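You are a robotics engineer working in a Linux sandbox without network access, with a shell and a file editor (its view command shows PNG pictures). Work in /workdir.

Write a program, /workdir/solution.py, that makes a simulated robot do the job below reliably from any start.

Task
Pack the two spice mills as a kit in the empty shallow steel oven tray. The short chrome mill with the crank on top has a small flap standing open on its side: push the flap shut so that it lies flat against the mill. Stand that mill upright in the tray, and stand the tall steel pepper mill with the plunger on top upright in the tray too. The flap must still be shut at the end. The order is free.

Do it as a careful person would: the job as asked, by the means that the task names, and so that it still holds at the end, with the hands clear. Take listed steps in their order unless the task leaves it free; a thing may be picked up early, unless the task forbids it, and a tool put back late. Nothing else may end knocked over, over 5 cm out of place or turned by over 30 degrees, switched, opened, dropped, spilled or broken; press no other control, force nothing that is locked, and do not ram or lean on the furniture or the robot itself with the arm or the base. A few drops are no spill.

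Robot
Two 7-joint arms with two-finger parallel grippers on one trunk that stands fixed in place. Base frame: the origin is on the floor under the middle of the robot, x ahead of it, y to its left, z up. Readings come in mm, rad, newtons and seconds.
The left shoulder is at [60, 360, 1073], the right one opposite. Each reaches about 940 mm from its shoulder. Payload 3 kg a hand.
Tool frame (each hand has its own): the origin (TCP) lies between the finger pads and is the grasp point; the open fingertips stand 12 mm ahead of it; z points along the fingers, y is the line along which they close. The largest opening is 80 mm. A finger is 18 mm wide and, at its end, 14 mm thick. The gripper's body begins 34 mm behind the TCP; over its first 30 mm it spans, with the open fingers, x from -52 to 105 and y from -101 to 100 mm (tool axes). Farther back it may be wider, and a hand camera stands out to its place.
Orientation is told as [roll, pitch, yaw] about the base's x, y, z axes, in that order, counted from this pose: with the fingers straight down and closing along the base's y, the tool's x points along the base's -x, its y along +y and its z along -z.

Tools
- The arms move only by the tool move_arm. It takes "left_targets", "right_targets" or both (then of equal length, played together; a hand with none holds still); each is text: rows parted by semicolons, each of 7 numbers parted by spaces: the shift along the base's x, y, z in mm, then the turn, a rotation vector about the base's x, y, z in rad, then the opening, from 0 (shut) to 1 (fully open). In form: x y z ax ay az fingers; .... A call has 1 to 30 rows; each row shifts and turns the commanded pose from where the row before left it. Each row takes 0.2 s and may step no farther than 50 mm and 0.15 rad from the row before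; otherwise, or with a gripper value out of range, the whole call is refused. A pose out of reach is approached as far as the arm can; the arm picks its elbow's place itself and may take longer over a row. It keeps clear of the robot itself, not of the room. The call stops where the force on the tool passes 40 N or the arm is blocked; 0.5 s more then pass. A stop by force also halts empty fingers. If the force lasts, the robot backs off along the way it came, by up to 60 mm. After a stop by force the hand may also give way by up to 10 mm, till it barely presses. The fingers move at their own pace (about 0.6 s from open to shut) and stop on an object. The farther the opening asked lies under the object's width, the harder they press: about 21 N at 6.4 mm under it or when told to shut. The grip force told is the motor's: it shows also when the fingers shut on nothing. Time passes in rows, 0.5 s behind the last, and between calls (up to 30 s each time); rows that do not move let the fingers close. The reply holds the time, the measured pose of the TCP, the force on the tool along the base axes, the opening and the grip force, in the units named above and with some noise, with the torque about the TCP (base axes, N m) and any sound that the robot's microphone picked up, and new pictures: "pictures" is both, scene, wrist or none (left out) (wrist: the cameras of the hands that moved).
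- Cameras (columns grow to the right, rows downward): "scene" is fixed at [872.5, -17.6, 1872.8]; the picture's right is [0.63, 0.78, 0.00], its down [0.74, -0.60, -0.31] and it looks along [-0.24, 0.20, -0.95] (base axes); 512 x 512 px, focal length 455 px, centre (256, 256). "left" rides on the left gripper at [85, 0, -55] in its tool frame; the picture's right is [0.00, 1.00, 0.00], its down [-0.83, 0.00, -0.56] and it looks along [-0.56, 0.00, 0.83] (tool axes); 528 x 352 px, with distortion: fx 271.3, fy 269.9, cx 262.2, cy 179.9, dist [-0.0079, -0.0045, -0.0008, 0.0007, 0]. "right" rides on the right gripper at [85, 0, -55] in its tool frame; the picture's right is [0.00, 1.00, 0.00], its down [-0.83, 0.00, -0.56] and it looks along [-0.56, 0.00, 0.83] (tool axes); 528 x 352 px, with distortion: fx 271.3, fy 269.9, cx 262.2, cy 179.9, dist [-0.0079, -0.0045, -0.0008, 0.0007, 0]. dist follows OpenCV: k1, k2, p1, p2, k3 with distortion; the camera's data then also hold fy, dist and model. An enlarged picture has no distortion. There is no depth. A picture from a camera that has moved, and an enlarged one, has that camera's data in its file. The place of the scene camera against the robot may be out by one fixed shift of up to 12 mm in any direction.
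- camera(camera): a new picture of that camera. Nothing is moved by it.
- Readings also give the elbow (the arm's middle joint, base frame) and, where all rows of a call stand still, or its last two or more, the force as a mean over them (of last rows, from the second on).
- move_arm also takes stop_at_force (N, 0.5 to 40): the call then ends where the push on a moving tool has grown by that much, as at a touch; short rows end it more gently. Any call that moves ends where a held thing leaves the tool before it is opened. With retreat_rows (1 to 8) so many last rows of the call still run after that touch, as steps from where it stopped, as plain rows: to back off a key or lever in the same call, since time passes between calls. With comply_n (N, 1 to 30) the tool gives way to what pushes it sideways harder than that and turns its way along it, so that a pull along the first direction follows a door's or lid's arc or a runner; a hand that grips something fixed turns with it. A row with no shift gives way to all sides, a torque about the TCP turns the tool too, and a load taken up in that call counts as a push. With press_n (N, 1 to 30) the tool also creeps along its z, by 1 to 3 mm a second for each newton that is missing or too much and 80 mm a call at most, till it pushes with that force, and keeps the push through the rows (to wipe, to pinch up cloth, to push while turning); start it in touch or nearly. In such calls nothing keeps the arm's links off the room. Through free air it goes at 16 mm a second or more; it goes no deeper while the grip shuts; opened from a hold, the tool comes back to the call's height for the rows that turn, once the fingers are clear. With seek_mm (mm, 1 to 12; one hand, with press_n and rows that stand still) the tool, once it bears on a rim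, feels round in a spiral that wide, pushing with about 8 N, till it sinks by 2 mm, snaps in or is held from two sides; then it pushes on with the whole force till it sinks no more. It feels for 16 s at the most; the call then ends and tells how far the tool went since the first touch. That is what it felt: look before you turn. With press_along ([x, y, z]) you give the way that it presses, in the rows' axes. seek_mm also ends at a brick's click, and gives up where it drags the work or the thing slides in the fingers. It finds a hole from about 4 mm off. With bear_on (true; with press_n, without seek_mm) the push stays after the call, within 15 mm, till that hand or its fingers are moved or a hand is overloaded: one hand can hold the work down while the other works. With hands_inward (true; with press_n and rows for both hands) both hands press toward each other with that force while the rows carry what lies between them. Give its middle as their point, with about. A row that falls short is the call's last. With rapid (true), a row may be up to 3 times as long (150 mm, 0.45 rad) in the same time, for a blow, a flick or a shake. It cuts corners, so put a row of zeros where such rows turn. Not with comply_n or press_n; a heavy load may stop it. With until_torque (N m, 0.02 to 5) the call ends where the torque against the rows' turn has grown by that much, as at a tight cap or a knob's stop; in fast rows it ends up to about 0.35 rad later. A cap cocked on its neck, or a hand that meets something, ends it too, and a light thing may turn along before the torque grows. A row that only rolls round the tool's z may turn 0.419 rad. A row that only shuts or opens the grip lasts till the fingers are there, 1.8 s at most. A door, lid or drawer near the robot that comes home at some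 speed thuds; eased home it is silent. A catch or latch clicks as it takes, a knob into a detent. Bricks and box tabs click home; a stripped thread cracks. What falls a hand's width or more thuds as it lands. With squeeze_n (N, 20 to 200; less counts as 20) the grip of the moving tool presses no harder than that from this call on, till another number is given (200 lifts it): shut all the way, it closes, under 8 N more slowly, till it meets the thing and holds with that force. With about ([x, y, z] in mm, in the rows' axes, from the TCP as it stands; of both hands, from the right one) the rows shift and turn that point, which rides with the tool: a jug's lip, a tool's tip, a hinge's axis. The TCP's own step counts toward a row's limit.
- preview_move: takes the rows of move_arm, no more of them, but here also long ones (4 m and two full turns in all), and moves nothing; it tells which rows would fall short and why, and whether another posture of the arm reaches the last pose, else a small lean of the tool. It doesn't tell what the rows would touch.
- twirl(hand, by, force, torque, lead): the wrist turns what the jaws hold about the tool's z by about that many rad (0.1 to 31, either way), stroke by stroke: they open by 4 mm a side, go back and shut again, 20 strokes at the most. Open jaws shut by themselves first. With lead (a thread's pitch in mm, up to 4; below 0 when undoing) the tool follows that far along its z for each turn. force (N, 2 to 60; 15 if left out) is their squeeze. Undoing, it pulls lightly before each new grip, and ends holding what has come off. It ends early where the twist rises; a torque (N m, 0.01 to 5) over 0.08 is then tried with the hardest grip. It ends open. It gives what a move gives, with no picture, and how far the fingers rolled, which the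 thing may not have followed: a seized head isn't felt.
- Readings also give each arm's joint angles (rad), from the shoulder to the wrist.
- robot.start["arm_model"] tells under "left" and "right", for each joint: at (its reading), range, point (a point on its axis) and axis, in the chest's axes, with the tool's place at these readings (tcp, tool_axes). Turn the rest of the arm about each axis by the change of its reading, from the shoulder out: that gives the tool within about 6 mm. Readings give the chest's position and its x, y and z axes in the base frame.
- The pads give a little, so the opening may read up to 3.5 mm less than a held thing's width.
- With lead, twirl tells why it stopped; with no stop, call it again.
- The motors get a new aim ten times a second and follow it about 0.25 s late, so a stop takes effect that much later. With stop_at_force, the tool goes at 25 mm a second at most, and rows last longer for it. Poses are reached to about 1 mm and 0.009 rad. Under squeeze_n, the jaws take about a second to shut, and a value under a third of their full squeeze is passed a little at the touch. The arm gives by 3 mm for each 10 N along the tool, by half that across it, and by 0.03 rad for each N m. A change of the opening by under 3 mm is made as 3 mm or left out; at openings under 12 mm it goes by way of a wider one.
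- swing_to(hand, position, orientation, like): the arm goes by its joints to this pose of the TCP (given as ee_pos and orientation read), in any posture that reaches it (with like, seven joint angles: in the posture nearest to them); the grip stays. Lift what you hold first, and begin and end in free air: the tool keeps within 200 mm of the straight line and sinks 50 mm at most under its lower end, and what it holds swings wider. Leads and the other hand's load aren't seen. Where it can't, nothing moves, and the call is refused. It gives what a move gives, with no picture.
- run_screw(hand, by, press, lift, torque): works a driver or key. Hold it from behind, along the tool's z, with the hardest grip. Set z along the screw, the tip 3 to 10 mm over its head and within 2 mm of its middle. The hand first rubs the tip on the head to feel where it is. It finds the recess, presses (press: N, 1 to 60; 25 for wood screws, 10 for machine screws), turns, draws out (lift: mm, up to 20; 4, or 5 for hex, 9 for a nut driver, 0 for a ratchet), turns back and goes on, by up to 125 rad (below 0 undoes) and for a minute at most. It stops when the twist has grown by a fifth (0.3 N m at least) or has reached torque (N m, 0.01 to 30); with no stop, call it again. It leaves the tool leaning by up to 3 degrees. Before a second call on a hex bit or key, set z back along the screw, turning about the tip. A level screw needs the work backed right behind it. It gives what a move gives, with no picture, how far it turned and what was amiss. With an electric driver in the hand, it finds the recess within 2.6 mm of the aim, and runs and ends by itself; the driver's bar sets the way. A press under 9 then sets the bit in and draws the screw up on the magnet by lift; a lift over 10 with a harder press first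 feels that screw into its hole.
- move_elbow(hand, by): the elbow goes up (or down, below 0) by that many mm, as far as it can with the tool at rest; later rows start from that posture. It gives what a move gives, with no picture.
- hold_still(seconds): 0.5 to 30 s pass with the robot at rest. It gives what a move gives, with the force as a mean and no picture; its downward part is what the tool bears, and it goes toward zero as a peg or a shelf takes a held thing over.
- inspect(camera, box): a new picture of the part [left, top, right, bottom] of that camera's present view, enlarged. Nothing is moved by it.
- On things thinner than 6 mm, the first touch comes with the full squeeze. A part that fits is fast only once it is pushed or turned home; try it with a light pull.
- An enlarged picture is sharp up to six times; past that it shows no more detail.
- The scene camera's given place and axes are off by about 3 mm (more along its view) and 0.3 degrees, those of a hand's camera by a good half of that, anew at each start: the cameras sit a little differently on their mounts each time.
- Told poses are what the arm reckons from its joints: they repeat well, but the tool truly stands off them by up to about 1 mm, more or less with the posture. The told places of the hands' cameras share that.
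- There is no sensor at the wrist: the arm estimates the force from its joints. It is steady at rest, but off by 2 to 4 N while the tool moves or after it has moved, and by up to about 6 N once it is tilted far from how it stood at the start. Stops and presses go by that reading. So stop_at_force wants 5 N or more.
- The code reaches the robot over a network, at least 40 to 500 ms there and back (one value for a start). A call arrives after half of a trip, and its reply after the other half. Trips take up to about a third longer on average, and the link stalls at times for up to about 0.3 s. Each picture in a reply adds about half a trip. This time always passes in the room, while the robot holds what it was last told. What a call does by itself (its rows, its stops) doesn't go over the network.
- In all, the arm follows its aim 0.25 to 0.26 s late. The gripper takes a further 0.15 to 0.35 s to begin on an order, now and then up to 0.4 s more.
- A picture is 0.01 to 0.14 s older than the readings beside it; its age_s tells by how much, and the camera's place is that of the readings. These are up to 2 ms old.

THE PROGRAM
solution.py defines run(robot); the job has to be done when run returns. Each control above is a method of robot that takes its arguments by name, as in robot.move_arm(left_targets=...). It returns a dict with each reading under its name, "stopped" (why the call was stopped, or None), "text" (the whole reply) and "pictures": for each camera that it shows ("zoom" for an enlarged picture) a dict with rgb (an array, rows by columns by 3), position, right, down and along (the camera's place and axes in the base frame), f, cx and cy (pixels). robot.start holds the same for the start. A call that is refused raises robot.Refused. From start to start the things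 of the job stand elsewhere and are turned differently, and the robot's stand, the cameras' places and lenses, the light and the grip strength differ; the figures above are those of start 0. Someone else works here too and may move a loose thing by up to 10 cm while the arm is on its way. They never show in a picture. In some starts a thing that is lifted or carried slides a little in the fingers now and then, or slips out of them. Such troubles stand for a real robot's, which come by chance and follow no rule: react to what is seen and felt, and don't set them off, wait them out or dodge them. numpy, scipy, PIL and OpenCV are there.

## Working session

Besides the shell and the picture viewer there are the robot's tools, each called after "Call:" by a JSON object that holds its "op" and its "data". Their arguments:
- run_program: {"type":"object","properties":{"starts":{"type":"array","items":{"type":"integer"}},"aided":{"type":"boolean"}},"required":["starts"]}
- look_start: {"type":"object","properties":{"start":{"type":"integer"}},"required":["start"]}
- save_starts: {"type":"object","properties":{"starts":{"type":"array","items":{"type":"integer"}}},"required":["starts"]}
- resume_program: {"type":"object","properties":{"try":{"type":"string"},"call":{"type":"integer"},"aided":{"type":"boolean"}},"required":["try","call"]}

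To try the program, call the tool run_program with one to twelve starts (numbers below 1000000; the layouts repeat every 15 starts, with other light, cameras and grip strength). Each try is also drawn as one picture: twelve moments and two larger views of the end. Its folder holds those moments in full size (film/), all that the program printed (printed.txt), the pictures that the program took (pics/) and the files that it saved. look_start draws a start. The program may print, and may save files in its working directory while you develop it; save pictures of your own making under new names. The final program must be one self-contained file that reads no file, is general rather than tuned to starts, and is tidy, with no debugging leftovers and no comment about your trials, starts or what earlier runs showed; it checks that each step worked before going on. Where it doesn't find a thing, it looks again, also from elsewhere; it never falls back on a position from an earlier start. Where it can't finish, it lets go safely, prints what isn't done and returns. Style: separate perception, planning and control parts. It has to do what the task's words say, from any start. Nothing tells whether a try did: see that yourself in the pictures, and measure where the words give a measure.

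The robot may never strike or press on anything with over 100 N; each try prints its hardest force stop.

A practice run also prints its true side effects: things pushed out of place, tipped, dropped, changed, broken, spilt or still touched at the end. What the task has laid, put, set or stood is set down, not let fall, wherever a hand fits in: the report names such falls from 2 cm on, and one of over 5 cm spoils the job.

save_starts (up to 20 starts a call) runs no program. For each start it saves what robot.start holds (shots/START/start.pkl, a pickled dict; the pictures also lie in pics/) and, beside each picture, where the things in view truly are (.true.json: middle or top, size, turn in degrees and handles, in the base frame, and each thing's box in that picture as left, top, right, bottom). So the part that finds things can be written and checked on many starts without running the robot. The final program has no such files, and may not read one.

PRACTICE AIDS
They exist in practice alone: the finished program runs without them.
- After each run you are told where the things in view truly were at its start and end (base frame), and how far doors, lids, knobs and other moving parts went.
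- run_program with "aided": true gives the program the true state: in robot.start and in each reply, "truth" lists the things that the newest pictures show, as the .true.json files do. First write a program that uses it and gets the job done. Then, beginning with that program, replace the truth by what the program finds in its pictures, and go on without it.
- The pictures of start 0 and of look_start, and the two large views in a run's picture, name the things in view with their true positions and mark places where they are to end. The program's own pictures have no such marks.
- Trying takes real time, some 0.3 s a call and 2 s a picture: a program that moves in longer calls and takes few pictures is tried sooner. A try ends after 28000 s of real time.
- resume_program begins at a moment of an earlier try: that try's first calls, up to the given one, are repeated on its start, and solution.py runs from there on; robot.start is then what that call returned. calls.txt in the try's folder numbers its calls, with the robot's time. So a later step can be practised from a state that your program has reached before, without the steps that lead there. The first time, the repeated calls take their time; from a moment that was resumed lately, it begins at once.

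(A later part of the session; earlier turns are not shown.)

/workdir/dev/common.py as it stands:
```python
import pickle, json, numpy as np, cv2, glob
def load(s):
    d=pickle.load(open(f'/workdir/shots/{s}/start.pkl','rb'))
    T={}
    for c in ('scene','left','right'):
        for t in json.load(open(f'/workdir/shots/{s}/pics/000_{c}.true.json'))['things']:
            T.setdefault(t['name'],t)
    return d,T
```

View /workdir/dev/m0.png

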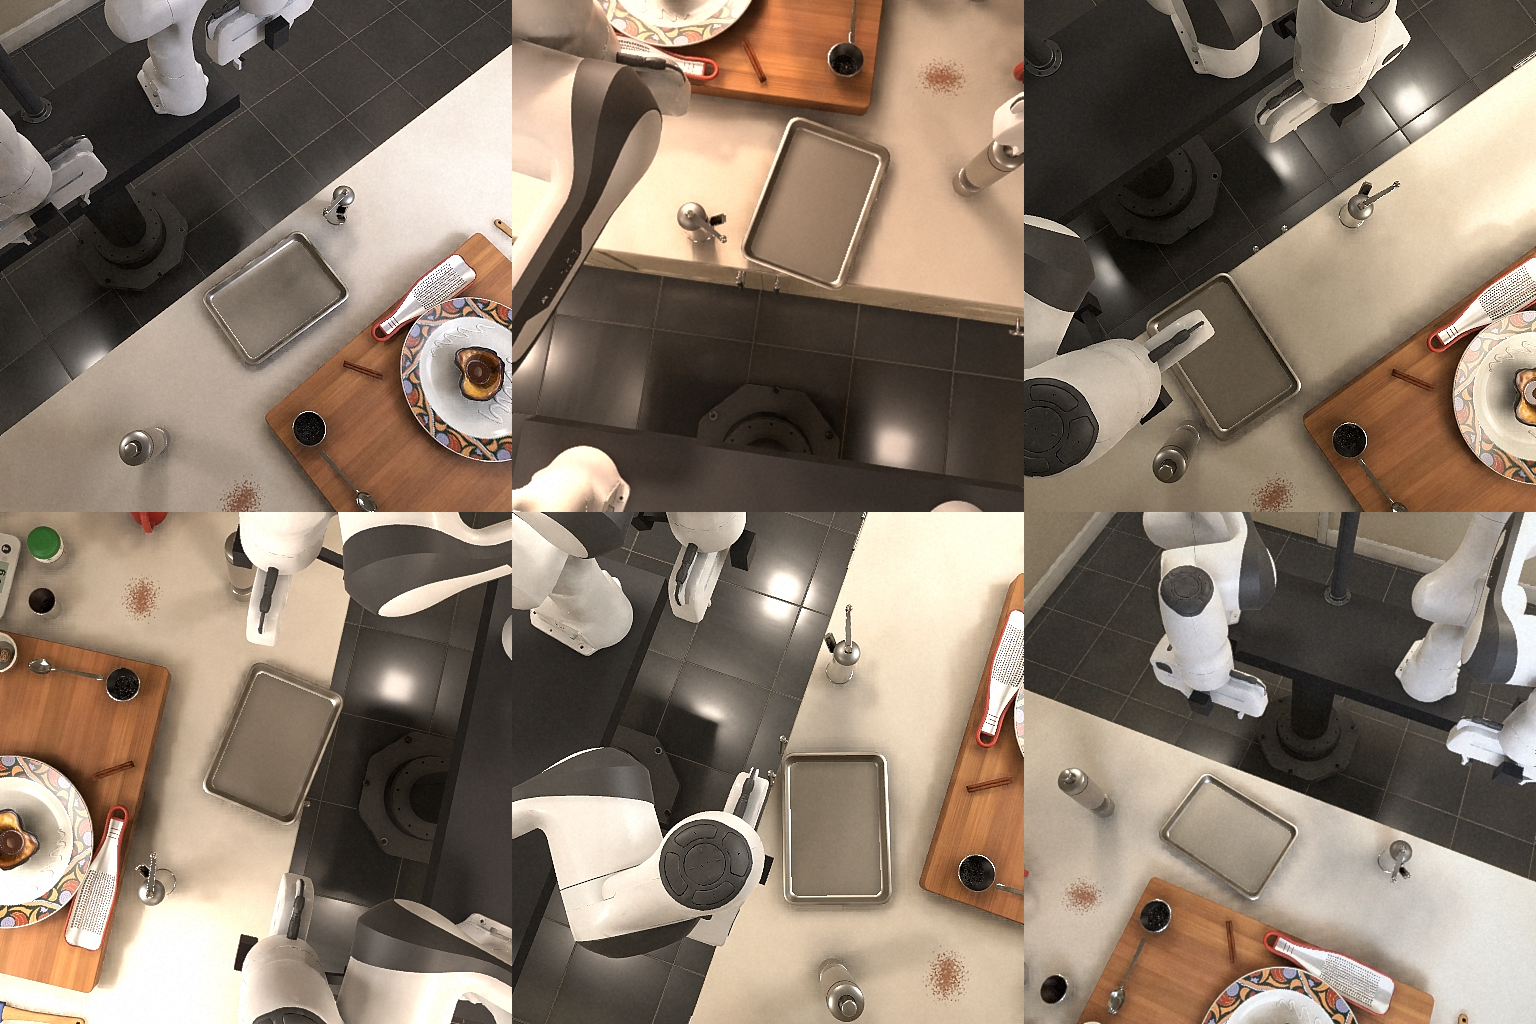

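View /workdir/dev/m6.png

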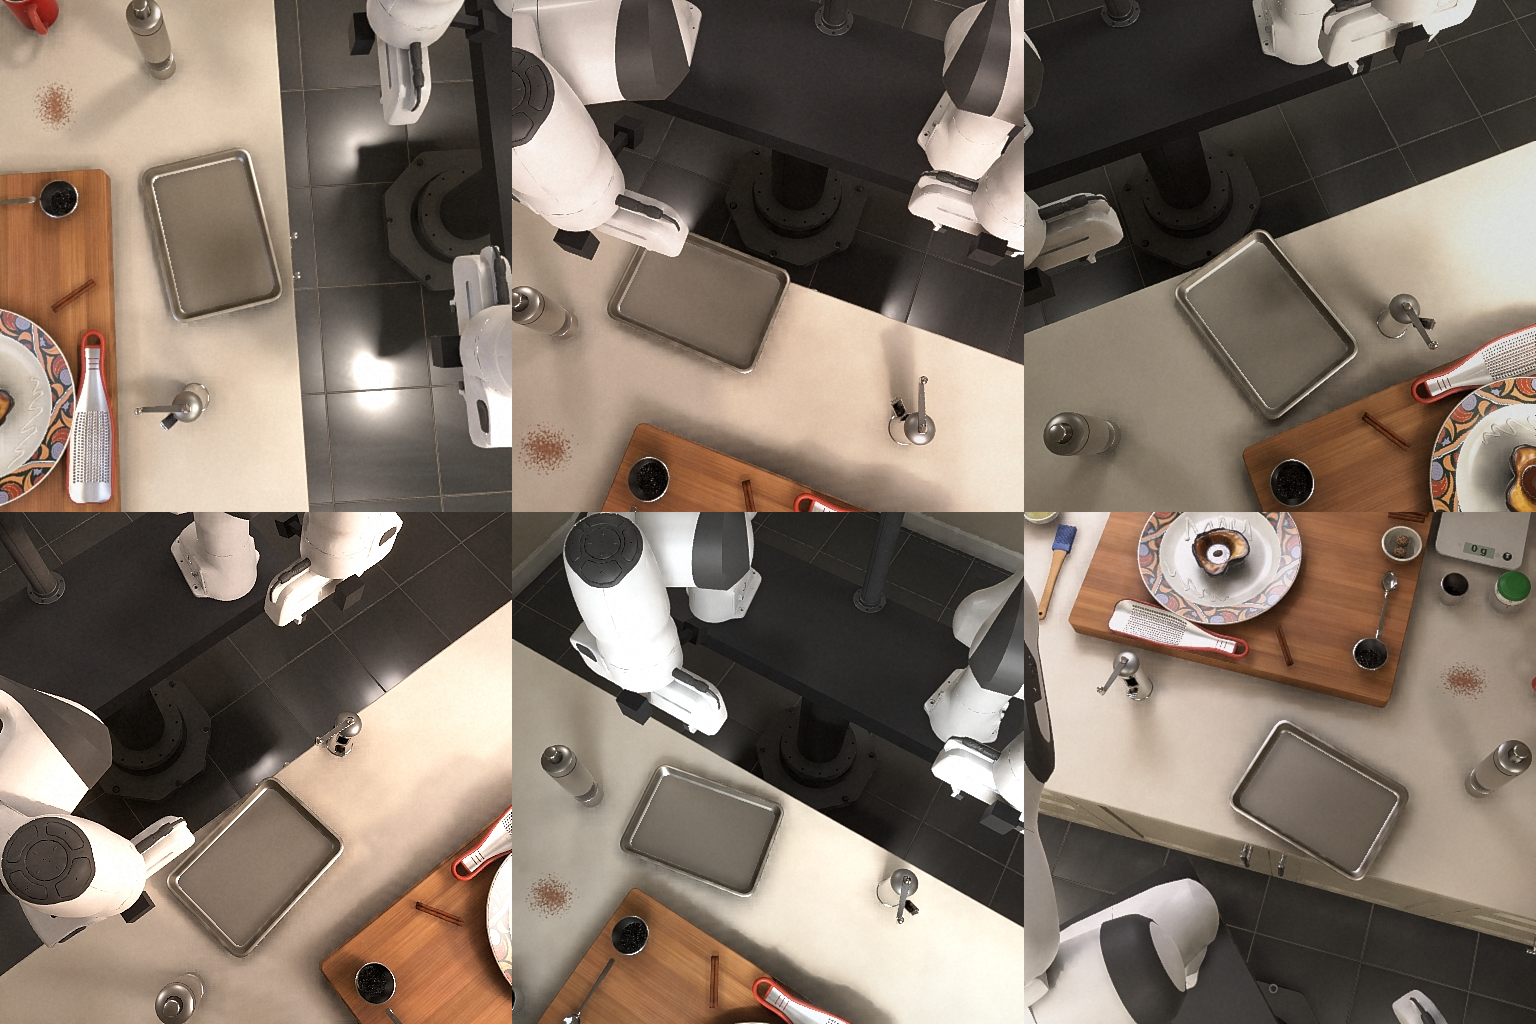

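View /workdir/dev/m12.png

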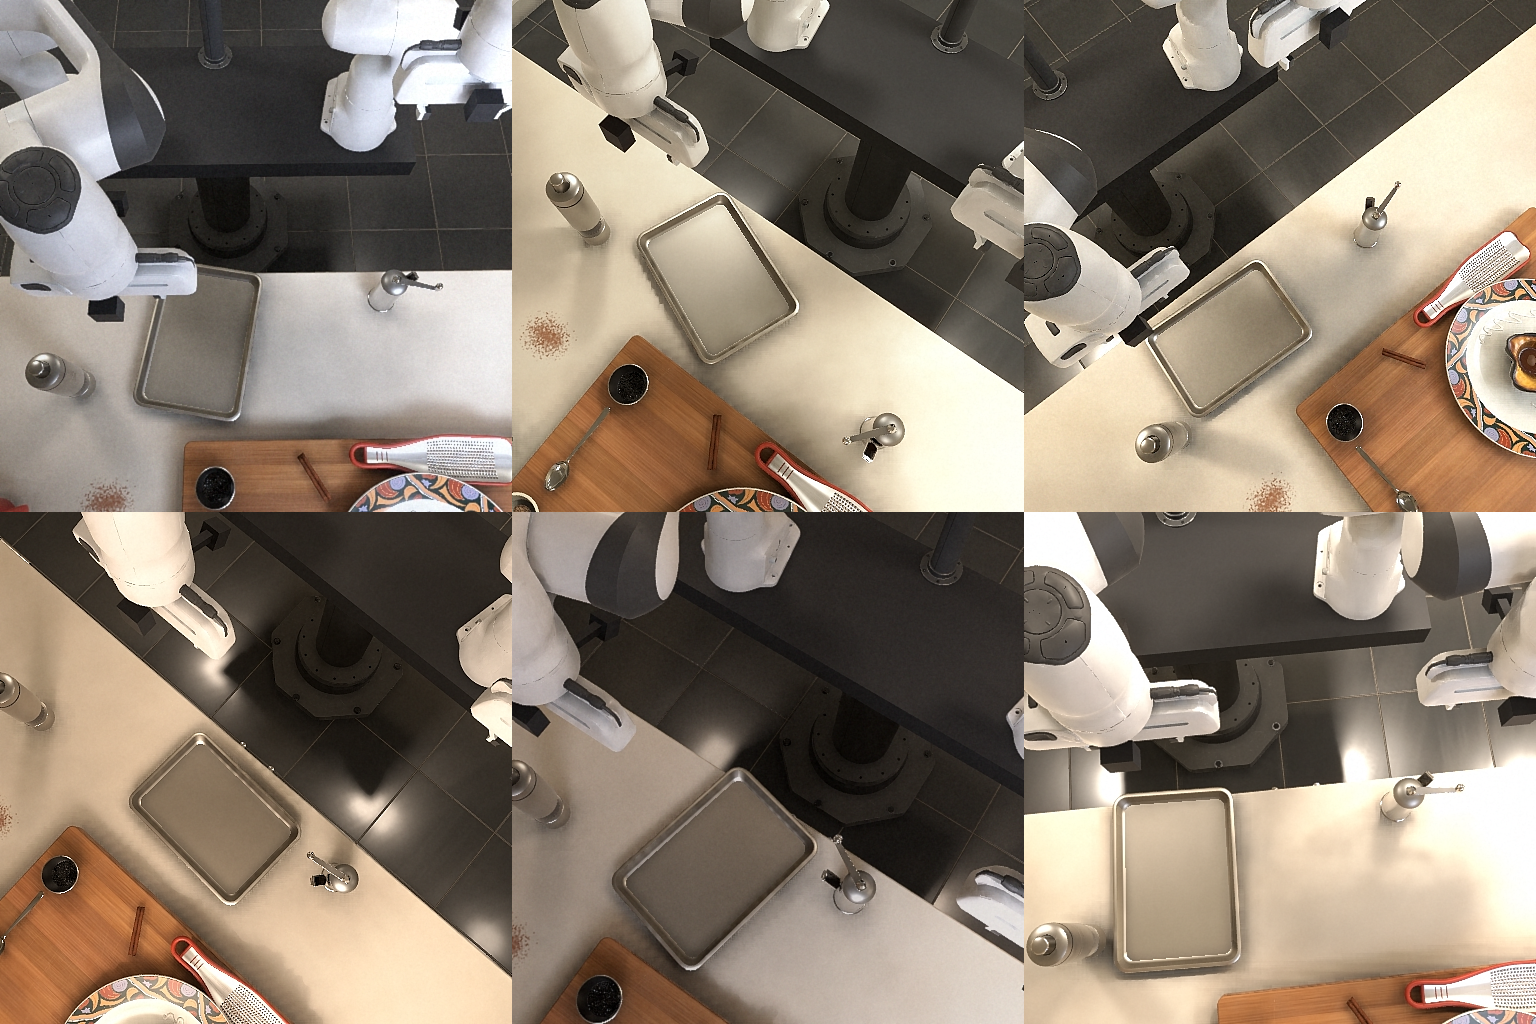

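```bash
cd /workdir; cat > dev/lib0.py <<'E'
import math, pickle, numpy as np, cv2
from scipy.spatial.transform import Rotation as Rot
R0=np.diag([-1.,1.,-1.])
def unit(v):
    v=np.asarray(v,float); return v/np.linalg.norm(v)
def rot(v): return Rot.from_rotvec(v).as_matrix()
def rvec(R): return Rot.from_matrix(R).as_rotvec()
def from_rpy(o): return Rot.from_euler('xyz',o).as_matrix()@R0
def to_rpy(R): return Rot.from_matrix(R@R0).as_euler('xyz')
CAM=np.array([85.,0,-55]); CA=unit([-0.5627,0,0.8267]); CD=unit([-0.8267,0,-0.5627])
def look_pose(target,az,el,dist,flip=False):
    """camera at azimuth az (direction from target to the camera), elevation el"""
    d=np.array([math.cos(az)*math.cos(el),math.sin(az)*math.cos(el),math.sin(el)])
    a=-d; r=unit(np.cross(a,[0,0,1.]))
    if not flip: r=-r
    dn=np.cross(a,r)
    R=np.column_stack([r,dn,a])@np.column_stack([[0,1,0],CD,CA]).T
    return np.asarray(target)+dist*d-R@CAM,R
def side_R(az,tilt,cam_up=True):
    z=np.array([math.cos(az)*math.cos(tilt),math.sin(az)*math.cos(tilt),-math.sin(tilt)])
    y=np.array([math.sin(az),-math.cos(az),0.])
    x=np.cross(y,z)
    if (x[2]>0)!=cam_up: x,y=-x,-y
    return np.column_stack([x,y,z])
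class Hand:
    def __init__(s,robot,name):
        s.robot=robot; s.name=name; s.take(robot.start); s.open=min(1,s.gap/80+0.002)
    def take(s,r):
        s.r=r; n=s.name
        s.p=np.array(r[n+'_ee_pos'],float); s.R=from_rpy(r[n+'_orientation']); s.gap=r[n+'_finger_gap']; s.q=np.array(r[n+'_joint angles'])
        return r
    def rows(s,p,R,step=40,turn=0.12,op=None):
        if op is not None: s.open=op
        d=np.asarray(p)-s.p; w=rvec(R@s.R.T)
        n=max(1,math.ceil(np.linalg.norm(d)/step),math.ceil(np.linalg.norm(w)/turn))
        return [list(d/n)+list(w/n)+[s.open]]*n
    def send(s,rows,**kw):
        for i in range(0,len(rows),30):
            t='; '.join(' '.join(f'{v:.4f}' for v in r) for r in rows[i:i+30])
            r=s.take(s.robot.move_arm(**{s.name+'_targets':t},**kw))
            if r['stopped']: print('STOP',r['stopped']); break
        return r
    def go(s,p,R=None,step=40,op=None,**kw):
        R=s.R if R is None else R
        r=s.send(s.rows(p,R,step,op=op),**kw)
        print(s.name,'at',s.p,'err',np.round(np.linalg.norm(s.p-p),1),np.round(np.linalg.norm(rvec(R@s.R.T)),3),'q',s.q,'F',r[s.name+'_wrist_force'],'gap',s.gap)
        return r
def zoom(robot,cam,pic,P,half):
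    d=np.asarray(P)-pic['position']; z=d@pic['along']
    u=pic['cx']+pic['f']*(d@pic['right'])/z; v=pic['cy']+pic['f']*(d@pic['down'])/z
    h=half*pic['f']/z; H,W=pic['rgb'].shape[:2]
    box=[int(max(0,u-h)),int(max(0,v-h)),int(min(W,u+h)),int(min(H,v+h))]
    return robot.inspect(camera=cam,box=box)
E
cat > dev/ex1.py <<'E'
def run(robot):
    L=Hand(robot,'left'); Rr=Hand(robot,'right'); pics=[]
    M=np.array([665,385,970.])
    r=zoom(robot,'scene',robot.start['pictures']['scene'],M,90); print(r['text']); print({k:(v.shape if k=='rgb' else v) for k,v in r['pictures']['zoom'].items()})
    print(r.keys())
    for az,el in ((180,35),(227,25),(227,45),(270,35),(300,45),(137,35)):
        p,R=look_pose(M,math.radians(az),math.radians(el),230)
        rows=L.rows(p,R)
        print(robot.preview_move(left_targets='; '.join(' '.join(f'{v:.4f}' for v in x) for x in rows[:30]))['text'])
        L.go(L.p+[0,0,max(0,1180-L.p[2])])
        L.go([p[0],p[1],1180],R); L.go(p,R)
        c=robot.camera(camera='left')['pictures']['left']; pics.append(c)
        z=zoom(robot,'left',c,M,85)['pictures']['zoom']; pics.append(z)
    L.go(L.p+[0,0,100]); L.go([450,400,1200],R0)
    P=np.array([800,-210,1005.])
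    for az,el in ((180,25),(140,45)):
        p,R=look_pose(P,math.radians(az),math.radians(el),320)
        Rr.go(p,R)
        c=robot.camera(camera='right')['pictures']['right']; pics.append(c)
        z=zoom(robot,'right',c,P,125)['pictures']['zoom']; pics.append(z)
    pickle.dump(pics,open('ex1.pkl','wb'))
E
cat dev/lib0.py dev/ex1.py > solution.py; cd dev; python3 -c "
from lib0 import *
for az,el in ((180,35),(227,25),(227,45),(270,35),(300,45),(137,35)):
    p,R=look_pose([665,385,970],math.radians(az),math.radians(el),230); print(p.round(),to_rpy(R).round(2))
print(look_pose([800,-210,1005],math.pi,math.radians(25),320))
"
```

```text
[ 576.  385. 1081.] [ 0.   -0.36 -0.  ]
[ 592.  307. 1063.] [ 0.   -0.54  0.82]
[ 618.  335. 1094.] [ 0.   -0.19  0.82]
[ 665.  296. 1081.] [ 0.   -0.36  1.57]
[ 699.  325. 1094.] [ 0.   -0.19  2.09]
[ 600.  446. 1081.] [-0.   -0.36 -0.75]
(array([ 611.1527382 , -210.        , 1136.44545536]), array([[-8.59330333e-01,  1.22464680e-16,  5.11420940e-01],
       [ 1.05237614e-16,  1.00000000e+00, -6.26310018e-17],
       [-5.11420940e-01,  0.00000000e+00, -8.59330333e-01]]))
```

Call:
{"op": "run_program", "data": {"starts": [0], "aided": true}}

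```text
start 0: the program ran to its end; ended at 46 s after 45 calls; force stops 0; side effects: none; picture: runs/002_start0/film.png
truly, at the start (base frame, mm): mill hatch middle [692.0, 359.0, 972.0], turned to 40.0 degrees (shut 0.0, open 40.0); chrome crank mill middle [665.0, 385.0, 957.0], turned 47.0 degrees; oven tray middle [725.0, 155.0, 909.0], turned -93.0 degrees; steel pepper mill middle [800.0, -210.0, 944.0], turned -90.0 degrees; mill crank middle [670.0, 350.0, 1023.0], turned to -0.0 degrees (shut 0.0, open 360.0); pepper mill plunger middle [800.0, -210.0, 1092.0], slid to -0.0 (shut 0.0, open 16.0); pepper mill barrel middle [800.0, -210.0, 1026.0], turned -90.0 degrees
truly, at the end (base frame, mm): mill hatch middle [692.0, 359.0, 972.0], turned to 40.0 degrees (shut 0.0, open 40.0); chrome crank mill middle [665.0, 385.0, 957.0], turned 47.0 degrees; oven tray middle [725.0, 155.0, 909.0], turned -93.0 degrees; steel pepper mill middle [800.0, -210.0, 944.0], turned -90.0 degrees; pepper mill plunger middle [800.0, -210.0, 1092.0], slid to -0.0 (shut 0.0, open 16.0); pepper mill barrel middle [800.0, -210.0, 1026.0], turned -90.0 degrees; mill crank middle [670.0, 350.0, 1023.0], turned to -0.0 degrees (shut 0.0, open 360.0); steel vanilla cup middle [965.0, 32.0, 953.0], turned -90.0 degrees; mug middle [1010.0, -310.0, 947.0], turned 110.0 degrees
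truly, parts that move: mill hatch turns from 0 (shut) to 40 (open) degrees: 40 at the start, 40 to 40 on the way, 40 at the end; mill crank turns from 0 (shut) to 360 (open) degrees: -0 at the start, -0 to -0 on the way, -0 at the end; pepper mill plunger slides from 0 (shut) to 16 (open) mm: -0 at the start, -0 to -0 on the way, -0 at the end
eft at [ 575.2  385.4 1181.1] err 1.1 0.0 q [ 0.033 -0.346 -0.079  2.269 -0.009  0.852 -0.044] F [0.6, -1.3, -1.5] gap 79.9
left at [ 592.2  306.5 1179.2] err 0.9 0.009 q [-0.171 -0.26   0.361  2.173 -0.447  0.96   1.232] F [-1.2, 0.9, -1.1] gap 79.9
left at [ 591.5  306.  1063.6] err 0.7 0.006 q [-0.202 -0.147  0.386  2.342 -0.607  0.73   1.421] F [-1.4, -0.9, -0.3] gap 79.9
every row is in reach
left at [ 592.3  306.5 1180.2] err 1.0 0.005 q [-0.162 -0.258  0.353  2.166 -0.436  0.969  1.21 ] F [-1.1, -0.4, -2.1] gap 79.9
left at [ 618.4  333.8 1179.1] err 1.3 0.006 q [-0.168 -0.091  0.25   1.925 -0.134  1.189  0.951] F [-1.1, 0.4, -1.7] gap 79.9
left at [ 617.1  335.2 1094.7] err 1.1 0.007 q [-0.166 -0.047  0.248  2.094 -0.169  0.986  0.984] F [-0.8, -1.8, -0.2] gap 79.9
every row is in reach
left at [ 617.7  335.1 1180.1] err 0.6 0.003 q [-0.161 -0.089  0.241  1.922 -0.14   1.196  0.942] F [-0.7, -0.9, -1.9] gap 79.9
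left at [ 665.2  295.9 1179.9] err 0.4 0.003 q [-0.051  0.197  0.304  1.555 -0.41   1.497  1.873] F [-0.2, 1.0, -0.4] gap 79.9
left at [ 665.3  295.6 1081. ] err 0.5 0.004 q [-0.049  0.227  0.283  1.761 -0.436  1.276  1.957] F [-2.6, 0.4, -1.6] gap 79.9
every row is in reach
left at [ 664.8  296.1 1179. ] err 1.2 0.004 q [-0.031  0.195  0.281  1.559 -0.403  1.494  1.869] F [-0.7, 0.6, -1.8] gap 79.9
left at [ 698.8  326.  1180.5] err 1.0 0.006 q [ 0.583  0.407 -0.634  1.306  0.065  1.595  2.072] F [-0.2, -0.1, -1.5] gap 79.9
left at [ 700.5  324.5 1094.7] err 1.4 0.003 q [ 0.644  0.415 -0.668  1.529  0.091  1.375  2.08 ] F [0.1, -0.2, -1.2] gap 79.9
every row is in reach
left at [ 700.1  324.6 1179.7] err 0.5 0.001 q [ 0.609  0.414 -0.668  1.307  0.087  1.59   2.065] F [-0.4, 0.0, -0.8] gap 79.9
left at [ 599.4  447.2 1180.3] err 1.3 0.009 q [ 0.876 -0.351 -1.     2.059 -0.024  1.038 -0.88 ] F [1.3, -1.6, 0.3] gap 79.9
left at [ 599.2  446.3 1080.5] err 0.5 0.006 q [ 0.935 -0.255 -1.117  2.246  0.087  0.789 -0.997] F [0.3, -2.6, 0.0] gap 79.9
left at [ 599.3  445.9 1180.8] err 0.5 0.0 q [ 0.869 -0.351 -0.991  2.065 -0.019  1.031 -0.867] F [1.0, -1.9, 0.2] gap 79.9
left at [ 450.   400.5 1199. ] err 1.1 0.005 q [ 0.489 -0.602 -0.452  2.255 -0.251  1.445  0.145] F [0.6, -1.2, -0.2] gap 79.9
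right at [ 610.8 -209.4 1137. ] err 0.9 0.004 q [ 0.309 -0.19  -0.028  2.293 -0.288  0.539  0.494] F [0.1, 0.6, -1.2] gap 79.9
right at [ 699.  -125.5 1193. ] err 0.8 0.003 q [ 0.36   0.347  0.051  1.316 -0.188  1.398  1.129] F [-1.1, -0.5, -0.2] gap 79.9
```

```bash
cd /workdir; ls -R runs/002_start0; head -c 2500 runs/002_start0/printed.txt; cat runs/002_start0/calls.txt | cut -c1-200 | head -20; cd dev; python3 -c "
import pickle,cv2,numpy as np
P=pickle.load(open('../runs/002_start0/ex1.pkl','rb'))
for p in P: print(p['rgb'].shape,p['f'],p['cx'],p['cy'])
Z=[cv2.resize(p['rgb'],(512,512)) for p in P[1:12:2]]
cv2.imwrite('a.png',np.vstack([np.hstack(Z[:3]),np.hstack(Z[3:])])[...,::-1])
"
```

```text
runs/002_start0:
calls.txt
ex1.pkl
film
film.png
pics
printed.txt
solution.py

runs/002_start0/film:
00_0s.png
01_5s.png
02_11s.png
03_11s.png
04_16s.png
05_21s.png
06_27s.png
07_35s.png
08_41s.png
09_41s.png
10_46s.png
11_46s.png

runs/002_start0/pics:
000_left.json
000_left.png
000_right.json
000_right.png
000_scene.json
000_scene.png
001_zoom.json
001_zoom.png
006_left.json
006_left.png
007_zoom.json
007_zoom.png
013_left.json
013_left.png
014_zoom.json
014_zoom.png
020_left.json
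020_left.png
021_zoom.json
021_zoom.png
028_left.json
028_left.png
029_zoom.json
029_zoom.png
035_left.json
035_left.png
036_zoom.json
036_zoom.png
042_left.json
042_left.png
043_zoom.json
043_zoom.png
048_right.json
048_right.png
049_zoom.json
049_zoom.png
051_right.json
051_right.png
052_zoom.json
052_zoom.png
6.17 times; it has an f, cx and cy of its own
{'position': array([ 872.5,  -17.6, 1872.8]), 'right': array([0.6312, 0.7756, 0.    ]), 'down': array([ 0.7371, -0.5998, -0.3113]), 'along': array([-0.2415,  0.1965, -0.9503]), 'f': 2804.4, 'cx': -256.0, 'cy': 579.9, 'age_s': 0.047, 'rgb': (512, 512, 3)}
dict_keys(['stopped', 'text', '6.17 times; it has an f, cx and cy of its own', 'truth', 'pictures'])
every row is in reach
left at [ 417.5  361.5 1227.2] err 0.1 0.0 q [ 0.04  -0.63  -0.033  2.265 -0.019  1.504  0.016] F [0.0, -0.1, 0.0] gap 79.9
left at [ 575.3  384.8 1179.7] err 0.5 0.005 q [ 0.035 -0.342 -0.079  2.264 -0.016  0.862 -0.038] F [0.4, -1.9, -0.5] gap 79.9
left at [ 575.4  385.3 1080.6] err 0.3 0.006 q [ 0.037 -0.257 -0.089  2.449  0.     0.583 -0.054] F [0.4, -2.4, -0.2] gap 79.9
every row is in reach
left at [ 575.2  385.4 1181.1] err 1.1 0.0 q [ 0.033 -0.346 -0.079  2.269 -0.009  0.852 -0.044] F [0.6, -1.3, -1.5] gap 79.9
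left at [ 592.2  306.5 1179.2] err 0.9 0.009 q [-0.171 -0.26   0.361  2.173 -0.447  0.96   1.232] F [-1.2, 0.9, -1.1] gap 79.9
left at [ 591.5  306.  1063.6] err 0.7 0.006 q [-0.202 -0.147  0.386  2.342 -0.607  0.73   1.421] F [-1.4, -0.9, -0.3] gap 79.9
every row is in reach
left at [ 592.3  306.5 1180.2] err 1.0 0.005 q [-0.162 -0.258  0.353  2.166 -0.436  0.969  1.21 ] F [-1.1, -0.4, -2.1] gap 79.9
left at [ 618.4  333.8 1179.1] err 1.3 0.006 q [-0.168 -0.091  0.25   1.925 -0.134  1.189  0.951] F [-1.1, 0.4, -1.7] gap 79.9
left at [ 617.1  335.2 1094.7] err 1.1 0.007 q [-0.166 -0.047  0.248  2.094 -0.169  0.986  0.984] F [-0.8, -1.8, -0.2] gap 79.9
every row is in reach
left at [ 617.7  335.1 1180.1] err 0.6 0.003 q [-0.161 -0.089  0.241  1.922 -0.14   1.196  0.942] F [-0.7, -0.9, -1.9] gap 79.9
left at [ 665.2  295.9 1179.9] err 0.4 0.003 q [-0.051  0.197  0.304  1.555 -0.41   1.497  1.873] F [-0.2, 1.0, -0.4] gap 79.9
left at [ 665.3  295.6 1081. ] err 0.5 0.004 q [-0.049  0.227  0.283  1.761 -0.436  1.276  1.957] F [-2.6, 0.4, -1.6] gap 79.9
every row is in reach
left at [ 664.8  296.1 1179. ] err 1.2 0.004 q [-0.031  0.195  0.281  1.559 -0.403  1.494  1.869] F [-0.7, 0.6, -1.8] gap 79.9
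left at [ 698.8  326.  1180.5] err 1.0 0.006 q [ 0.583  0.407 -0.634  1.306  0.065  1.595  2.072] F [-0.2, -0.1, -1.5] gap 79.9
left at [ 700.5  324.5 1094.7] err 1.4 0.003 q [ 0.644  0.415 -0.668  1.529  0.091  1.375  2.08 ] F [0.1, -0.2, -1.2] gap 79.9
every row is in reach
left at [ 700.1  324.6 1179.7] err 0.5 0.001 q [ 0.609  0.4141 0.2 s inspect
2 0.5 s preview_move
3 1.4 s move_arm
4 3.2 s move_arm
5 4.5 s move_arm
6 4.7 s camera
7 5.0 s inspect
8 5.3 s preview_move
9 6.6 s move_arm
10 8.7 s move_arm
11 10.0 s move_arm
12 10.2 s camera
13 10.6 s inspect
14 10.8 s preview_move
15 12.2 s move_arm
16 13.7 s move_arm
17 15.1 s move_arm
18 15.3 s camera
19 15.6 s inspect
20 15.9 s preview_move
(352, 528, 3) 271.3 262.2 179.9
(354, 528, 3) 476.6 264.4 178.3
(352, 528, 3) 271.3 262.2 179.9
(354, 528, 3) 476.5 264.4 174.8
(352, 528, 3) 271.3 262.2 179.9
(354, 528, 3) 476.5 269.7 178.3
(352, 528, 3) 271.3 262.2 179.9
(354, 528, 3) 476.6 264.4 178.3
(352, 528, 3) 271.3 262.2 179.9
(354, 528, 3) 476.6 263.5 176.6
(352, 528, 3) 271.3 262.2 179.9
(354, 528, 3) 476.5 267.0 176.6
(352, 528, 3) 271.3 262.2 179.9
(354, 528, 3) 451.5 263.7 177.5
(352, 528, 3) 271.3 262.2 179.9
(354, 528, 3) 449.4 265.3 178.3
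```

View /workdir/dev/a.png

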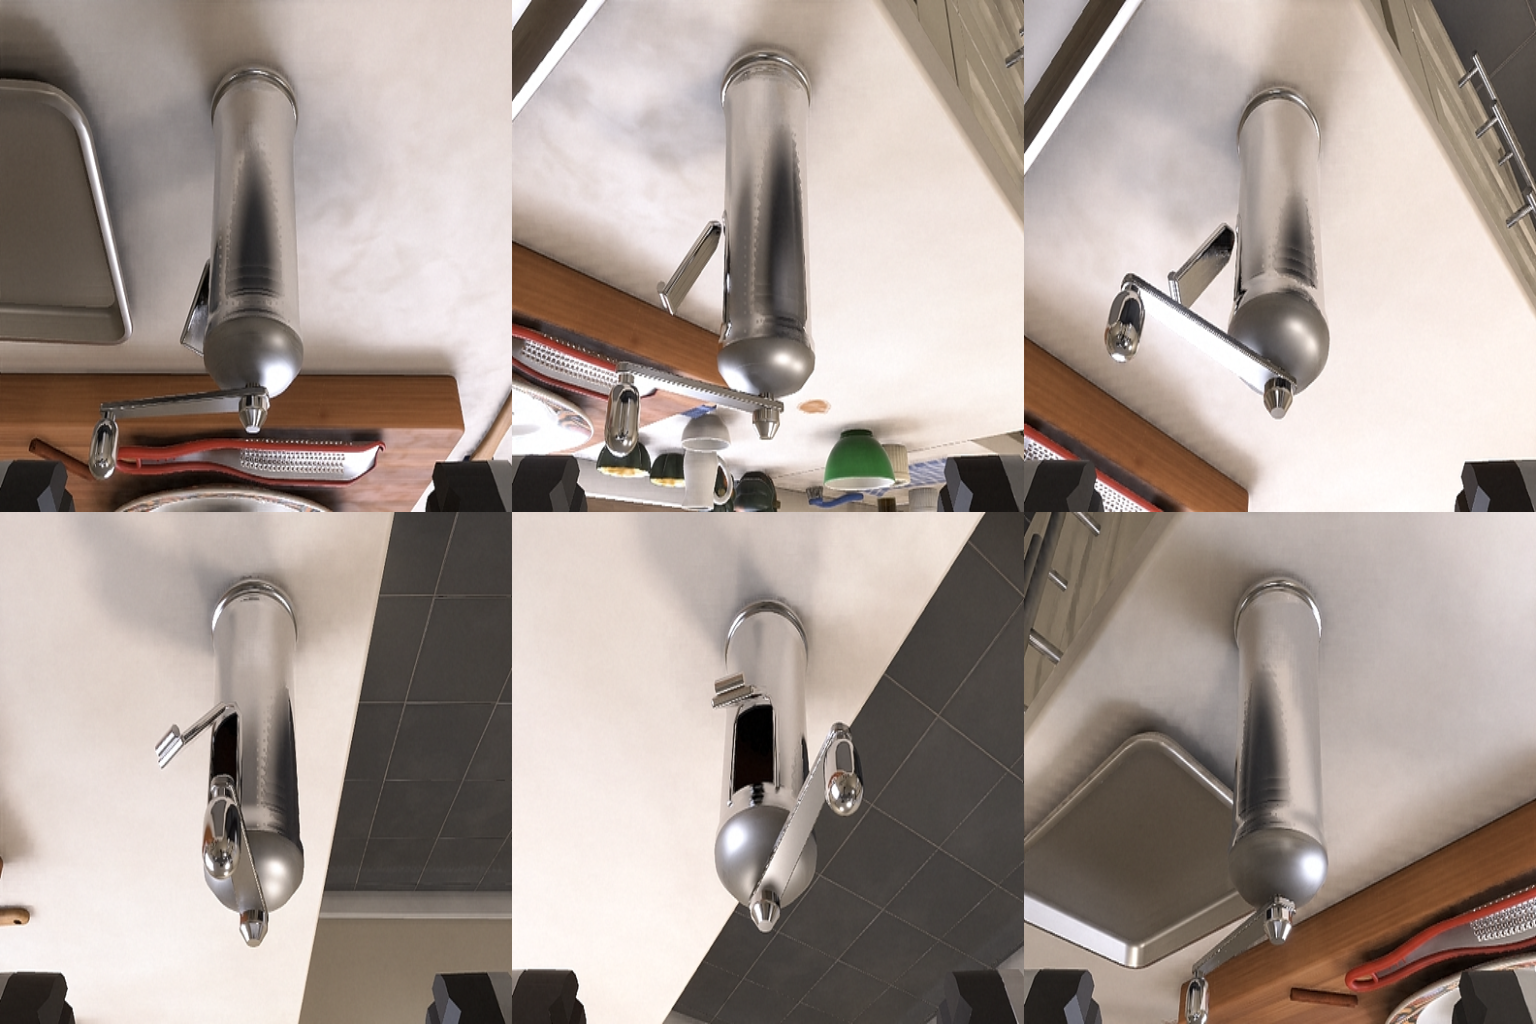

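```bash
cd /workdir/dev; cat >> common.py <<'E'
def proj(p,X):
    d=np.asarray(X,float)-p['position']; z=d@p['along']; x=d@p['right']/z; y=d@p['down']/z
    if 'dist' in p:
        k1,k2,p1,p2,k3=p['dist']; r=x*x+y*y; s=1+k1*r+k2*r*r+k3*r**3
        x,y=x*s+2*p1*x*y+p2*(r+2*x*x),y*s+p1*(r+2*y*y)+2*p2*x*y
    return np.stack([p['cx']+p['f']*x,p['cy']+p.get('fy',p['f'])*y],-1)
def rectify(p,o,ex,ey,xr,yr,s,grid=10):
    xs=np.arange(xr[0],xr[1],1/s); ys=np.arange(yr[1],yr[0],-1/s)
    X=np.asarray(o)+xs[None,:,None]*np.asarray(ex)+ys[:,None,None]*np.asarray(ey)
    uv=(proj(p,X)-0.5).astype(np.float32)
    im=cv2.remap(p['rgb'],uv[...,0],uv[...,1],cv2.INTER_CUBIC).copy()
    if grid:
        for x in range(int(np.ceil(xr[0]/grid))*grid,xr[1],grid):
            for y in range(int(np.ceil(yr[0]/grid))*grid,yr[1],grid):
                cv2.circle(im,(int((x-xr[0])*s),int((yr[1]-y)*s)),1,(0,255,0) if x and y%50 else (255,0,0),-1)
        for y in range(int(np.ceil(yr[0]/grid))*grid,yr[1],grid): cv2.putText(im,str(y),(0,int((yr[1]-y)*s)+4),0,0.35,(0,0,255),1)
    return im
def save(n,im): cv2.imwrite('/workdir/dev/'+n,im[...,::-1])
E
python3 -c "
from common import *
P=pickle.load(open('../runs/002_start0/ex1.pkl','rb'))
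def vr(p,o,xr,yr,s,az=None):
    d=np.array(o)-p['position']; a=np.arctan2(d[1],d[0])-np.pi/2 if az is None else np.radians(az)
    return rectify(p,o,[np.cos(a),np.sin(a),0],[0,0,1],xr,yr,s)
save('a.png',np.hstack([vr(P[3],[665,385,900],(-35,80),(-15,155),5,-43),vr(P[1],[665,385,900],(-35,80),(-15,155),5,-81)]))
save('b.png',np.hstack([vr(P[13],[800,-210,900],(-45,45),(-20,220),4),vr(P[15],[800,-210,900],(-45,45),(-20,220),4)]))
"
```

```text
(no output)
```

View /workdir/dev/a.png

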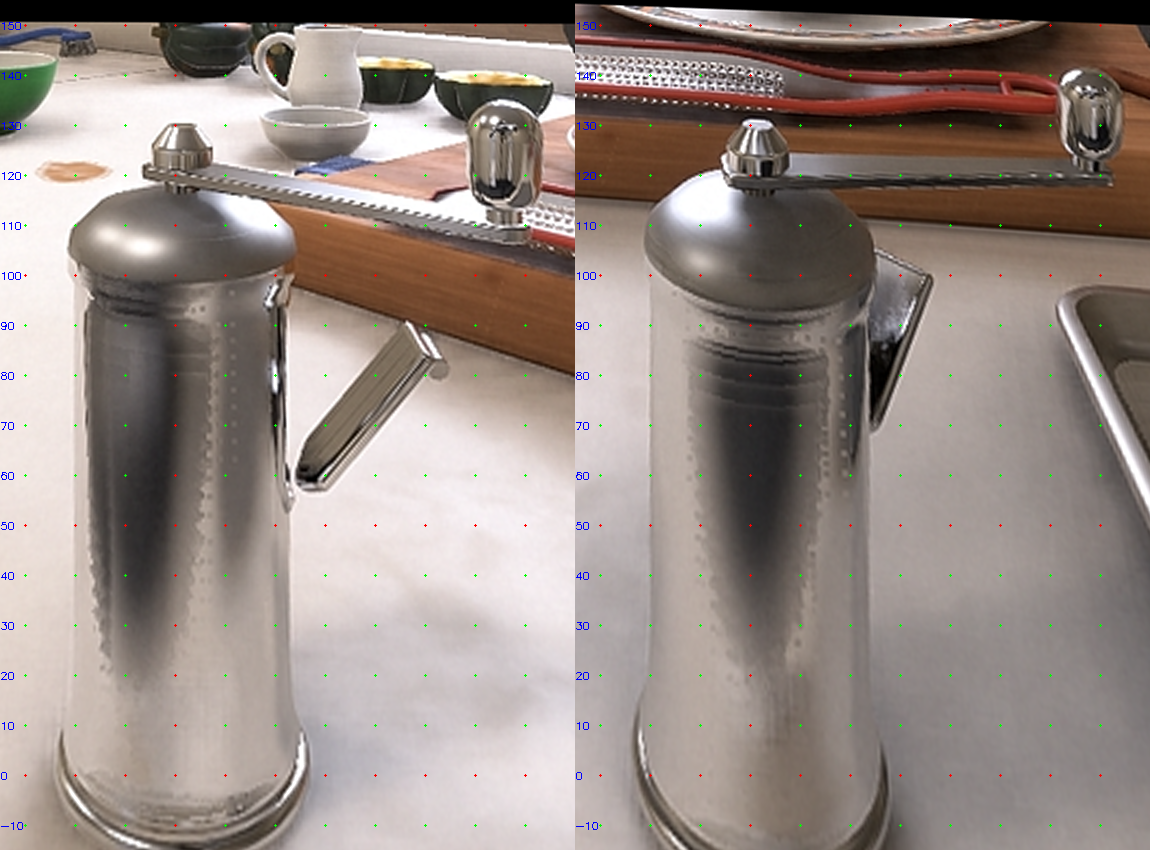

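View /workdir/dev/b.png

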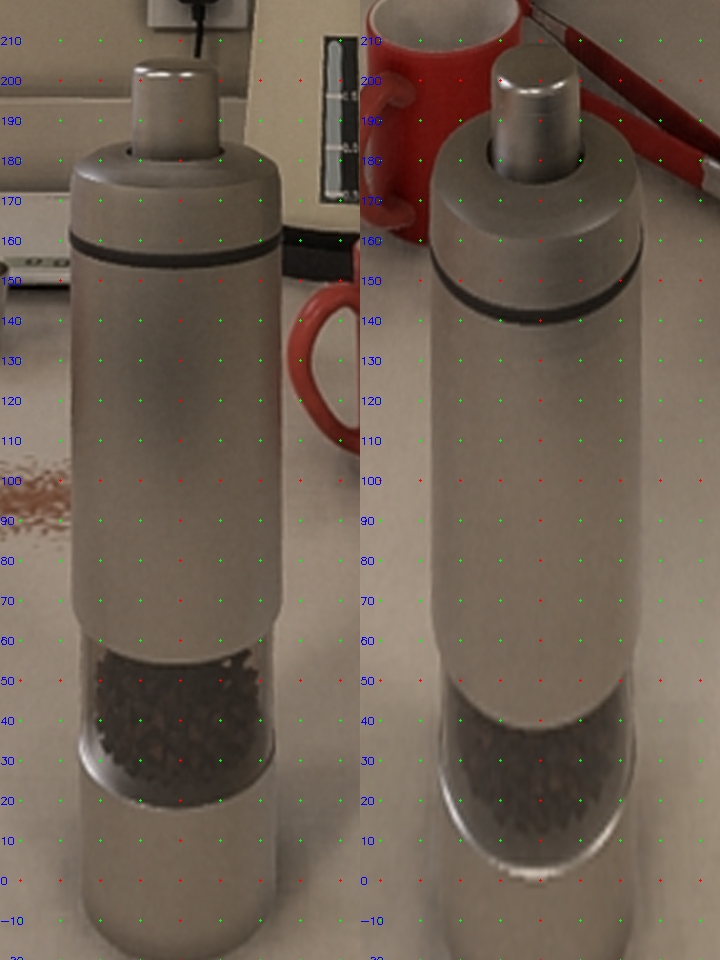

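View /workdir/runs/002_start0/film.png

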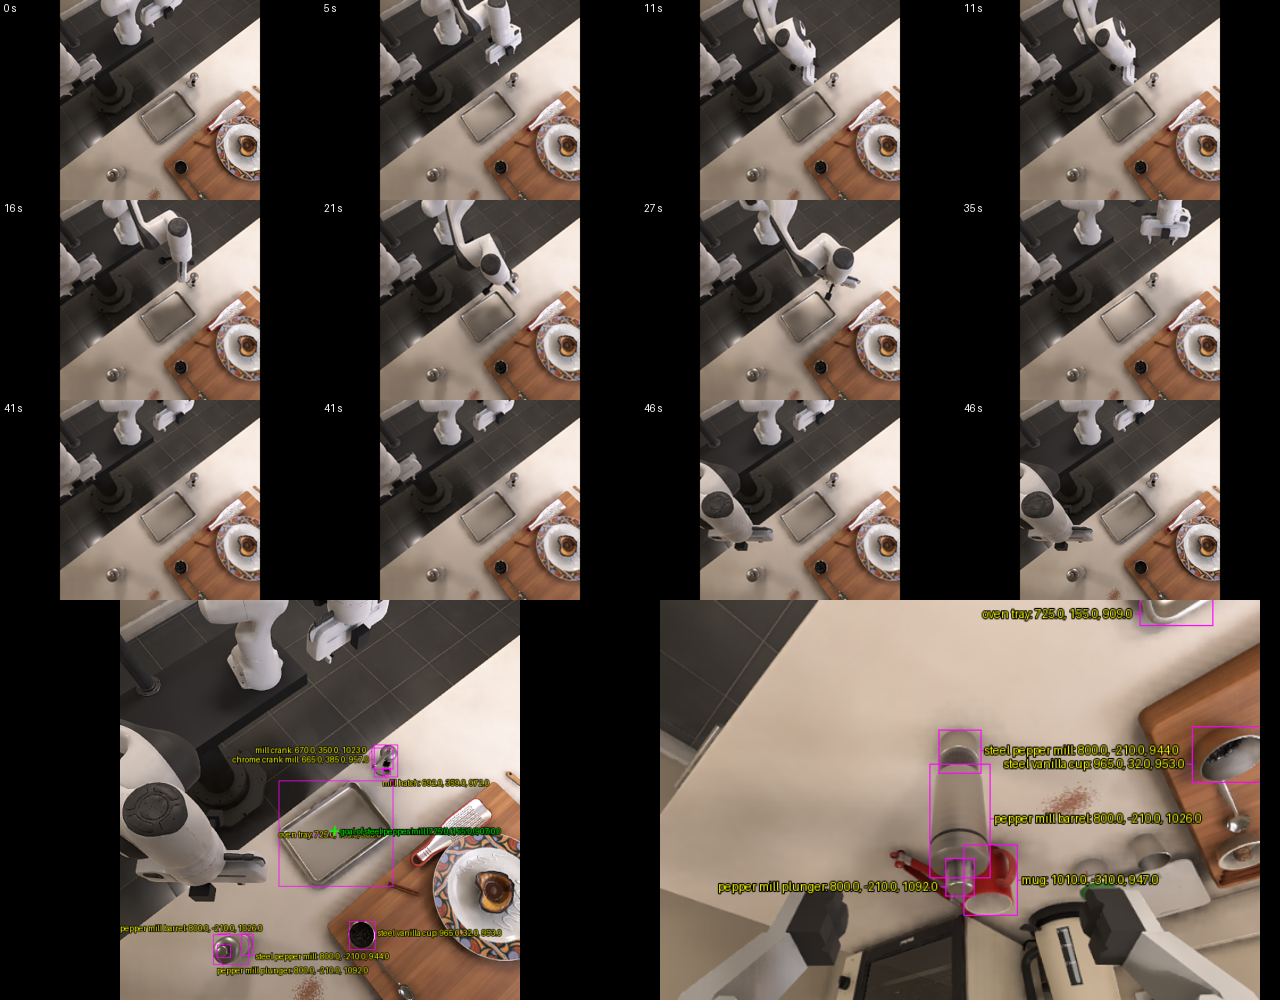

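```bash
cd /workdir; cat > dev/ex2.py <<'E'
def run(robot):
    L=Hand(robot,'left'); Rr=Hand(robot,'right'); pics=[]
    L.go([480,300,1250],R0)
    T=L.p+[0,0,110]
    p,R=look_pose(T,math.radians(-90),math.radians(5),420)
    Rr.go(p,R)
    def shot():
        c=robot.camera(camera='right'); pics.append((c['pictures']['right'],L.p.copy(),L.R.copy(),L.q.copy()))
        z=zoom(robot,'right',c['pictures']['right'],L.p+[0,0,55],85)['pictures']['zoom']; pics.append((z,L.p.copy(),L.R.copy(),L.q.copy()))
    shot()
    L.go(L.p,rot([0,0,-math.pi/2])@R0); shot()
    L.go(L.p,rot([0,0,-math.pi*0.99])@R0); shot()
    L.go(L.p,rot([0,0,-math.pi/2])@R0)
    L.go(L.p,R0)
    L.go([480,300,1250],rot([0,0,math.pi/2])@R0); shot()
    pickle.dump(pics,open('ex.pkl','wb'))
E
cat dev/lib0.py dev/ex2.py > solution.py; cd dev; python3 -c "
from lib0 import *
p,R=look_pose([480,300,1360],math.radians(-90),math.radians(5),420); print(p.round(),to_rpy(R).round(2))"
```

```text
[ 480.  -22. 1428.] [ 0.   -0.89  1.57]
```

Call:
{"op": "run_program", "data": {"starts": [0], "aided": true}}

```text
start 0: the program ran to its end; ended at 25 s after 15 calls; force stops 0; side effects: none; picture: runs/003_start0/film.png
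truly, at the start (base frame, mm): mill hatch middle [692.0, 359.0, 972.0], turned to 40.0 degrees (shut 0.0, open 40.0); chrome crank mill middle [665.0, 385.0, 957.0], turned 47.0 degrees; oven tray middle [725.0, 155.0, 909.0], turned -93.0 degrees; steel pepper mill middle [800.0, -210.0, 944.0], turned -90.0 degrees; mill crank middle [670.0, 350.0, 1023.0], turned to -0.0 degrees (shut 0.0, open 360.0); pepper mill plunger middle [800.0, -210.0, 1092.0], slid to -0.0 (shut 0.0, open 16.0); pepper mill barrel middle [800.0, -210.0, 1026.0], turned -90.0 degrees
truly, at the end (base frame, mm): mill hatch middle [692.0, 359.0, 972.0], turned to 40.0 degrees (shut 0.0, open 40.0); chrome crank mill middle [665.0, 385.0, 957.0], turned 47.0 degrees; oven tray middle [725.0, 155.0, 909.0], turned -93.0 degrees; steel pepper mill middle [800.0, -210.0, 944.0], turned -90.0 degrees; mill crank middle [670.0, 350.0, 1023.0], turned to -0.0 degrees (shut 0.0, open 360.0)
truly, parts that move: mill hatch turns from 0 (shut) to 40 (open) degrees: 40 at the start, 40 to 40 on the way, 40 at the end; mill crank turns from 0 (shut) to 360 (open) degrees: -0 at the start, -0 to -0 on the way, -0 at the end; pepper mill plunger slides from 0 (shut) to 16 (open) mm: -0 at the start, -0 to -0 on the way, -0 at the end
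left at [ 479.6  299.8 1249.8] err 0.5 0.003 q [ 0.077 -0.414  0.052  2.039  0.019  1.518  0.124] F [0.7, -0.6, -0.6] gap 79.9
right at [ 479.7  -22.2 1428.5] err 1.1 0.005 q [ 0.768 -0.257 -0.267  1.686  0.717  1.283 -1.138] F [1.6, -1.3, -2.0] gap 79.9
left at [ 479.7  299.9 1249.8] err 0.1 0.003 q [ 0.335 -0.419 -0.15   2.039 -0.063  1.52  -1.372] F [0.1, -0.3, -1.1] gap 79.9
left at [ 480.2  300.  1249.4] err 0.6 0.008 q [ 0.6   -0.447 -0.353  2.035 -0.152  1.531 -2.833] F [-0.3, -0.3, 0.2] gap 79.9
left at [ 479.6  300.5 1250.3] err 1.2 0.012 q [ 0.321 -0.424 -0.14   2.044 -0.058  1.513 -1.365] F [-0.5, -1.1, -0.2] gap 79.9
left at [ 479.1  300.3 1249.9] err 0.7 0.004 q [ 0.058 -0.417  0.068  2.042  0.026  1.517  0.113] F [-1.3, -0.5, -1.0] gap 79.9
left at [ 481.4  299.6 1249.5] err 1.5 0.007 q [-0.211 -0.431  0.278  2.037  0.11   1.52   1.604] F [-0.2, 0.3, -1.3] gap 79.9
```

```bash
cd /workdir/dev; python3 -c "
from common import *
P=pickle.load(open('../runs/003_start0/ex.pkl','rb'))
def vr(k,xr,yr,s,g=10):
    p,o,R,q=P[k]
    return rectify(p,o,[1,0,0],[0,0,1],xr,yr,s,g)
save('a.png',np.vstack([np.hstack([vr(1,(-120,120),(-20,140),3),vr(3,(-120,120),(-20,140),3)]),np.hstack([vr(5,(-120,120),(-20,140),3),vr(7,(-120,120),(-20,140),3)])]))
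save('b.png',np.hstack([vr(0,(-350,150),(-20,330),1.5,20),vr(2,(-350,150),(-20,330),1.5,20)]))
"
```

```text
(no output)
```

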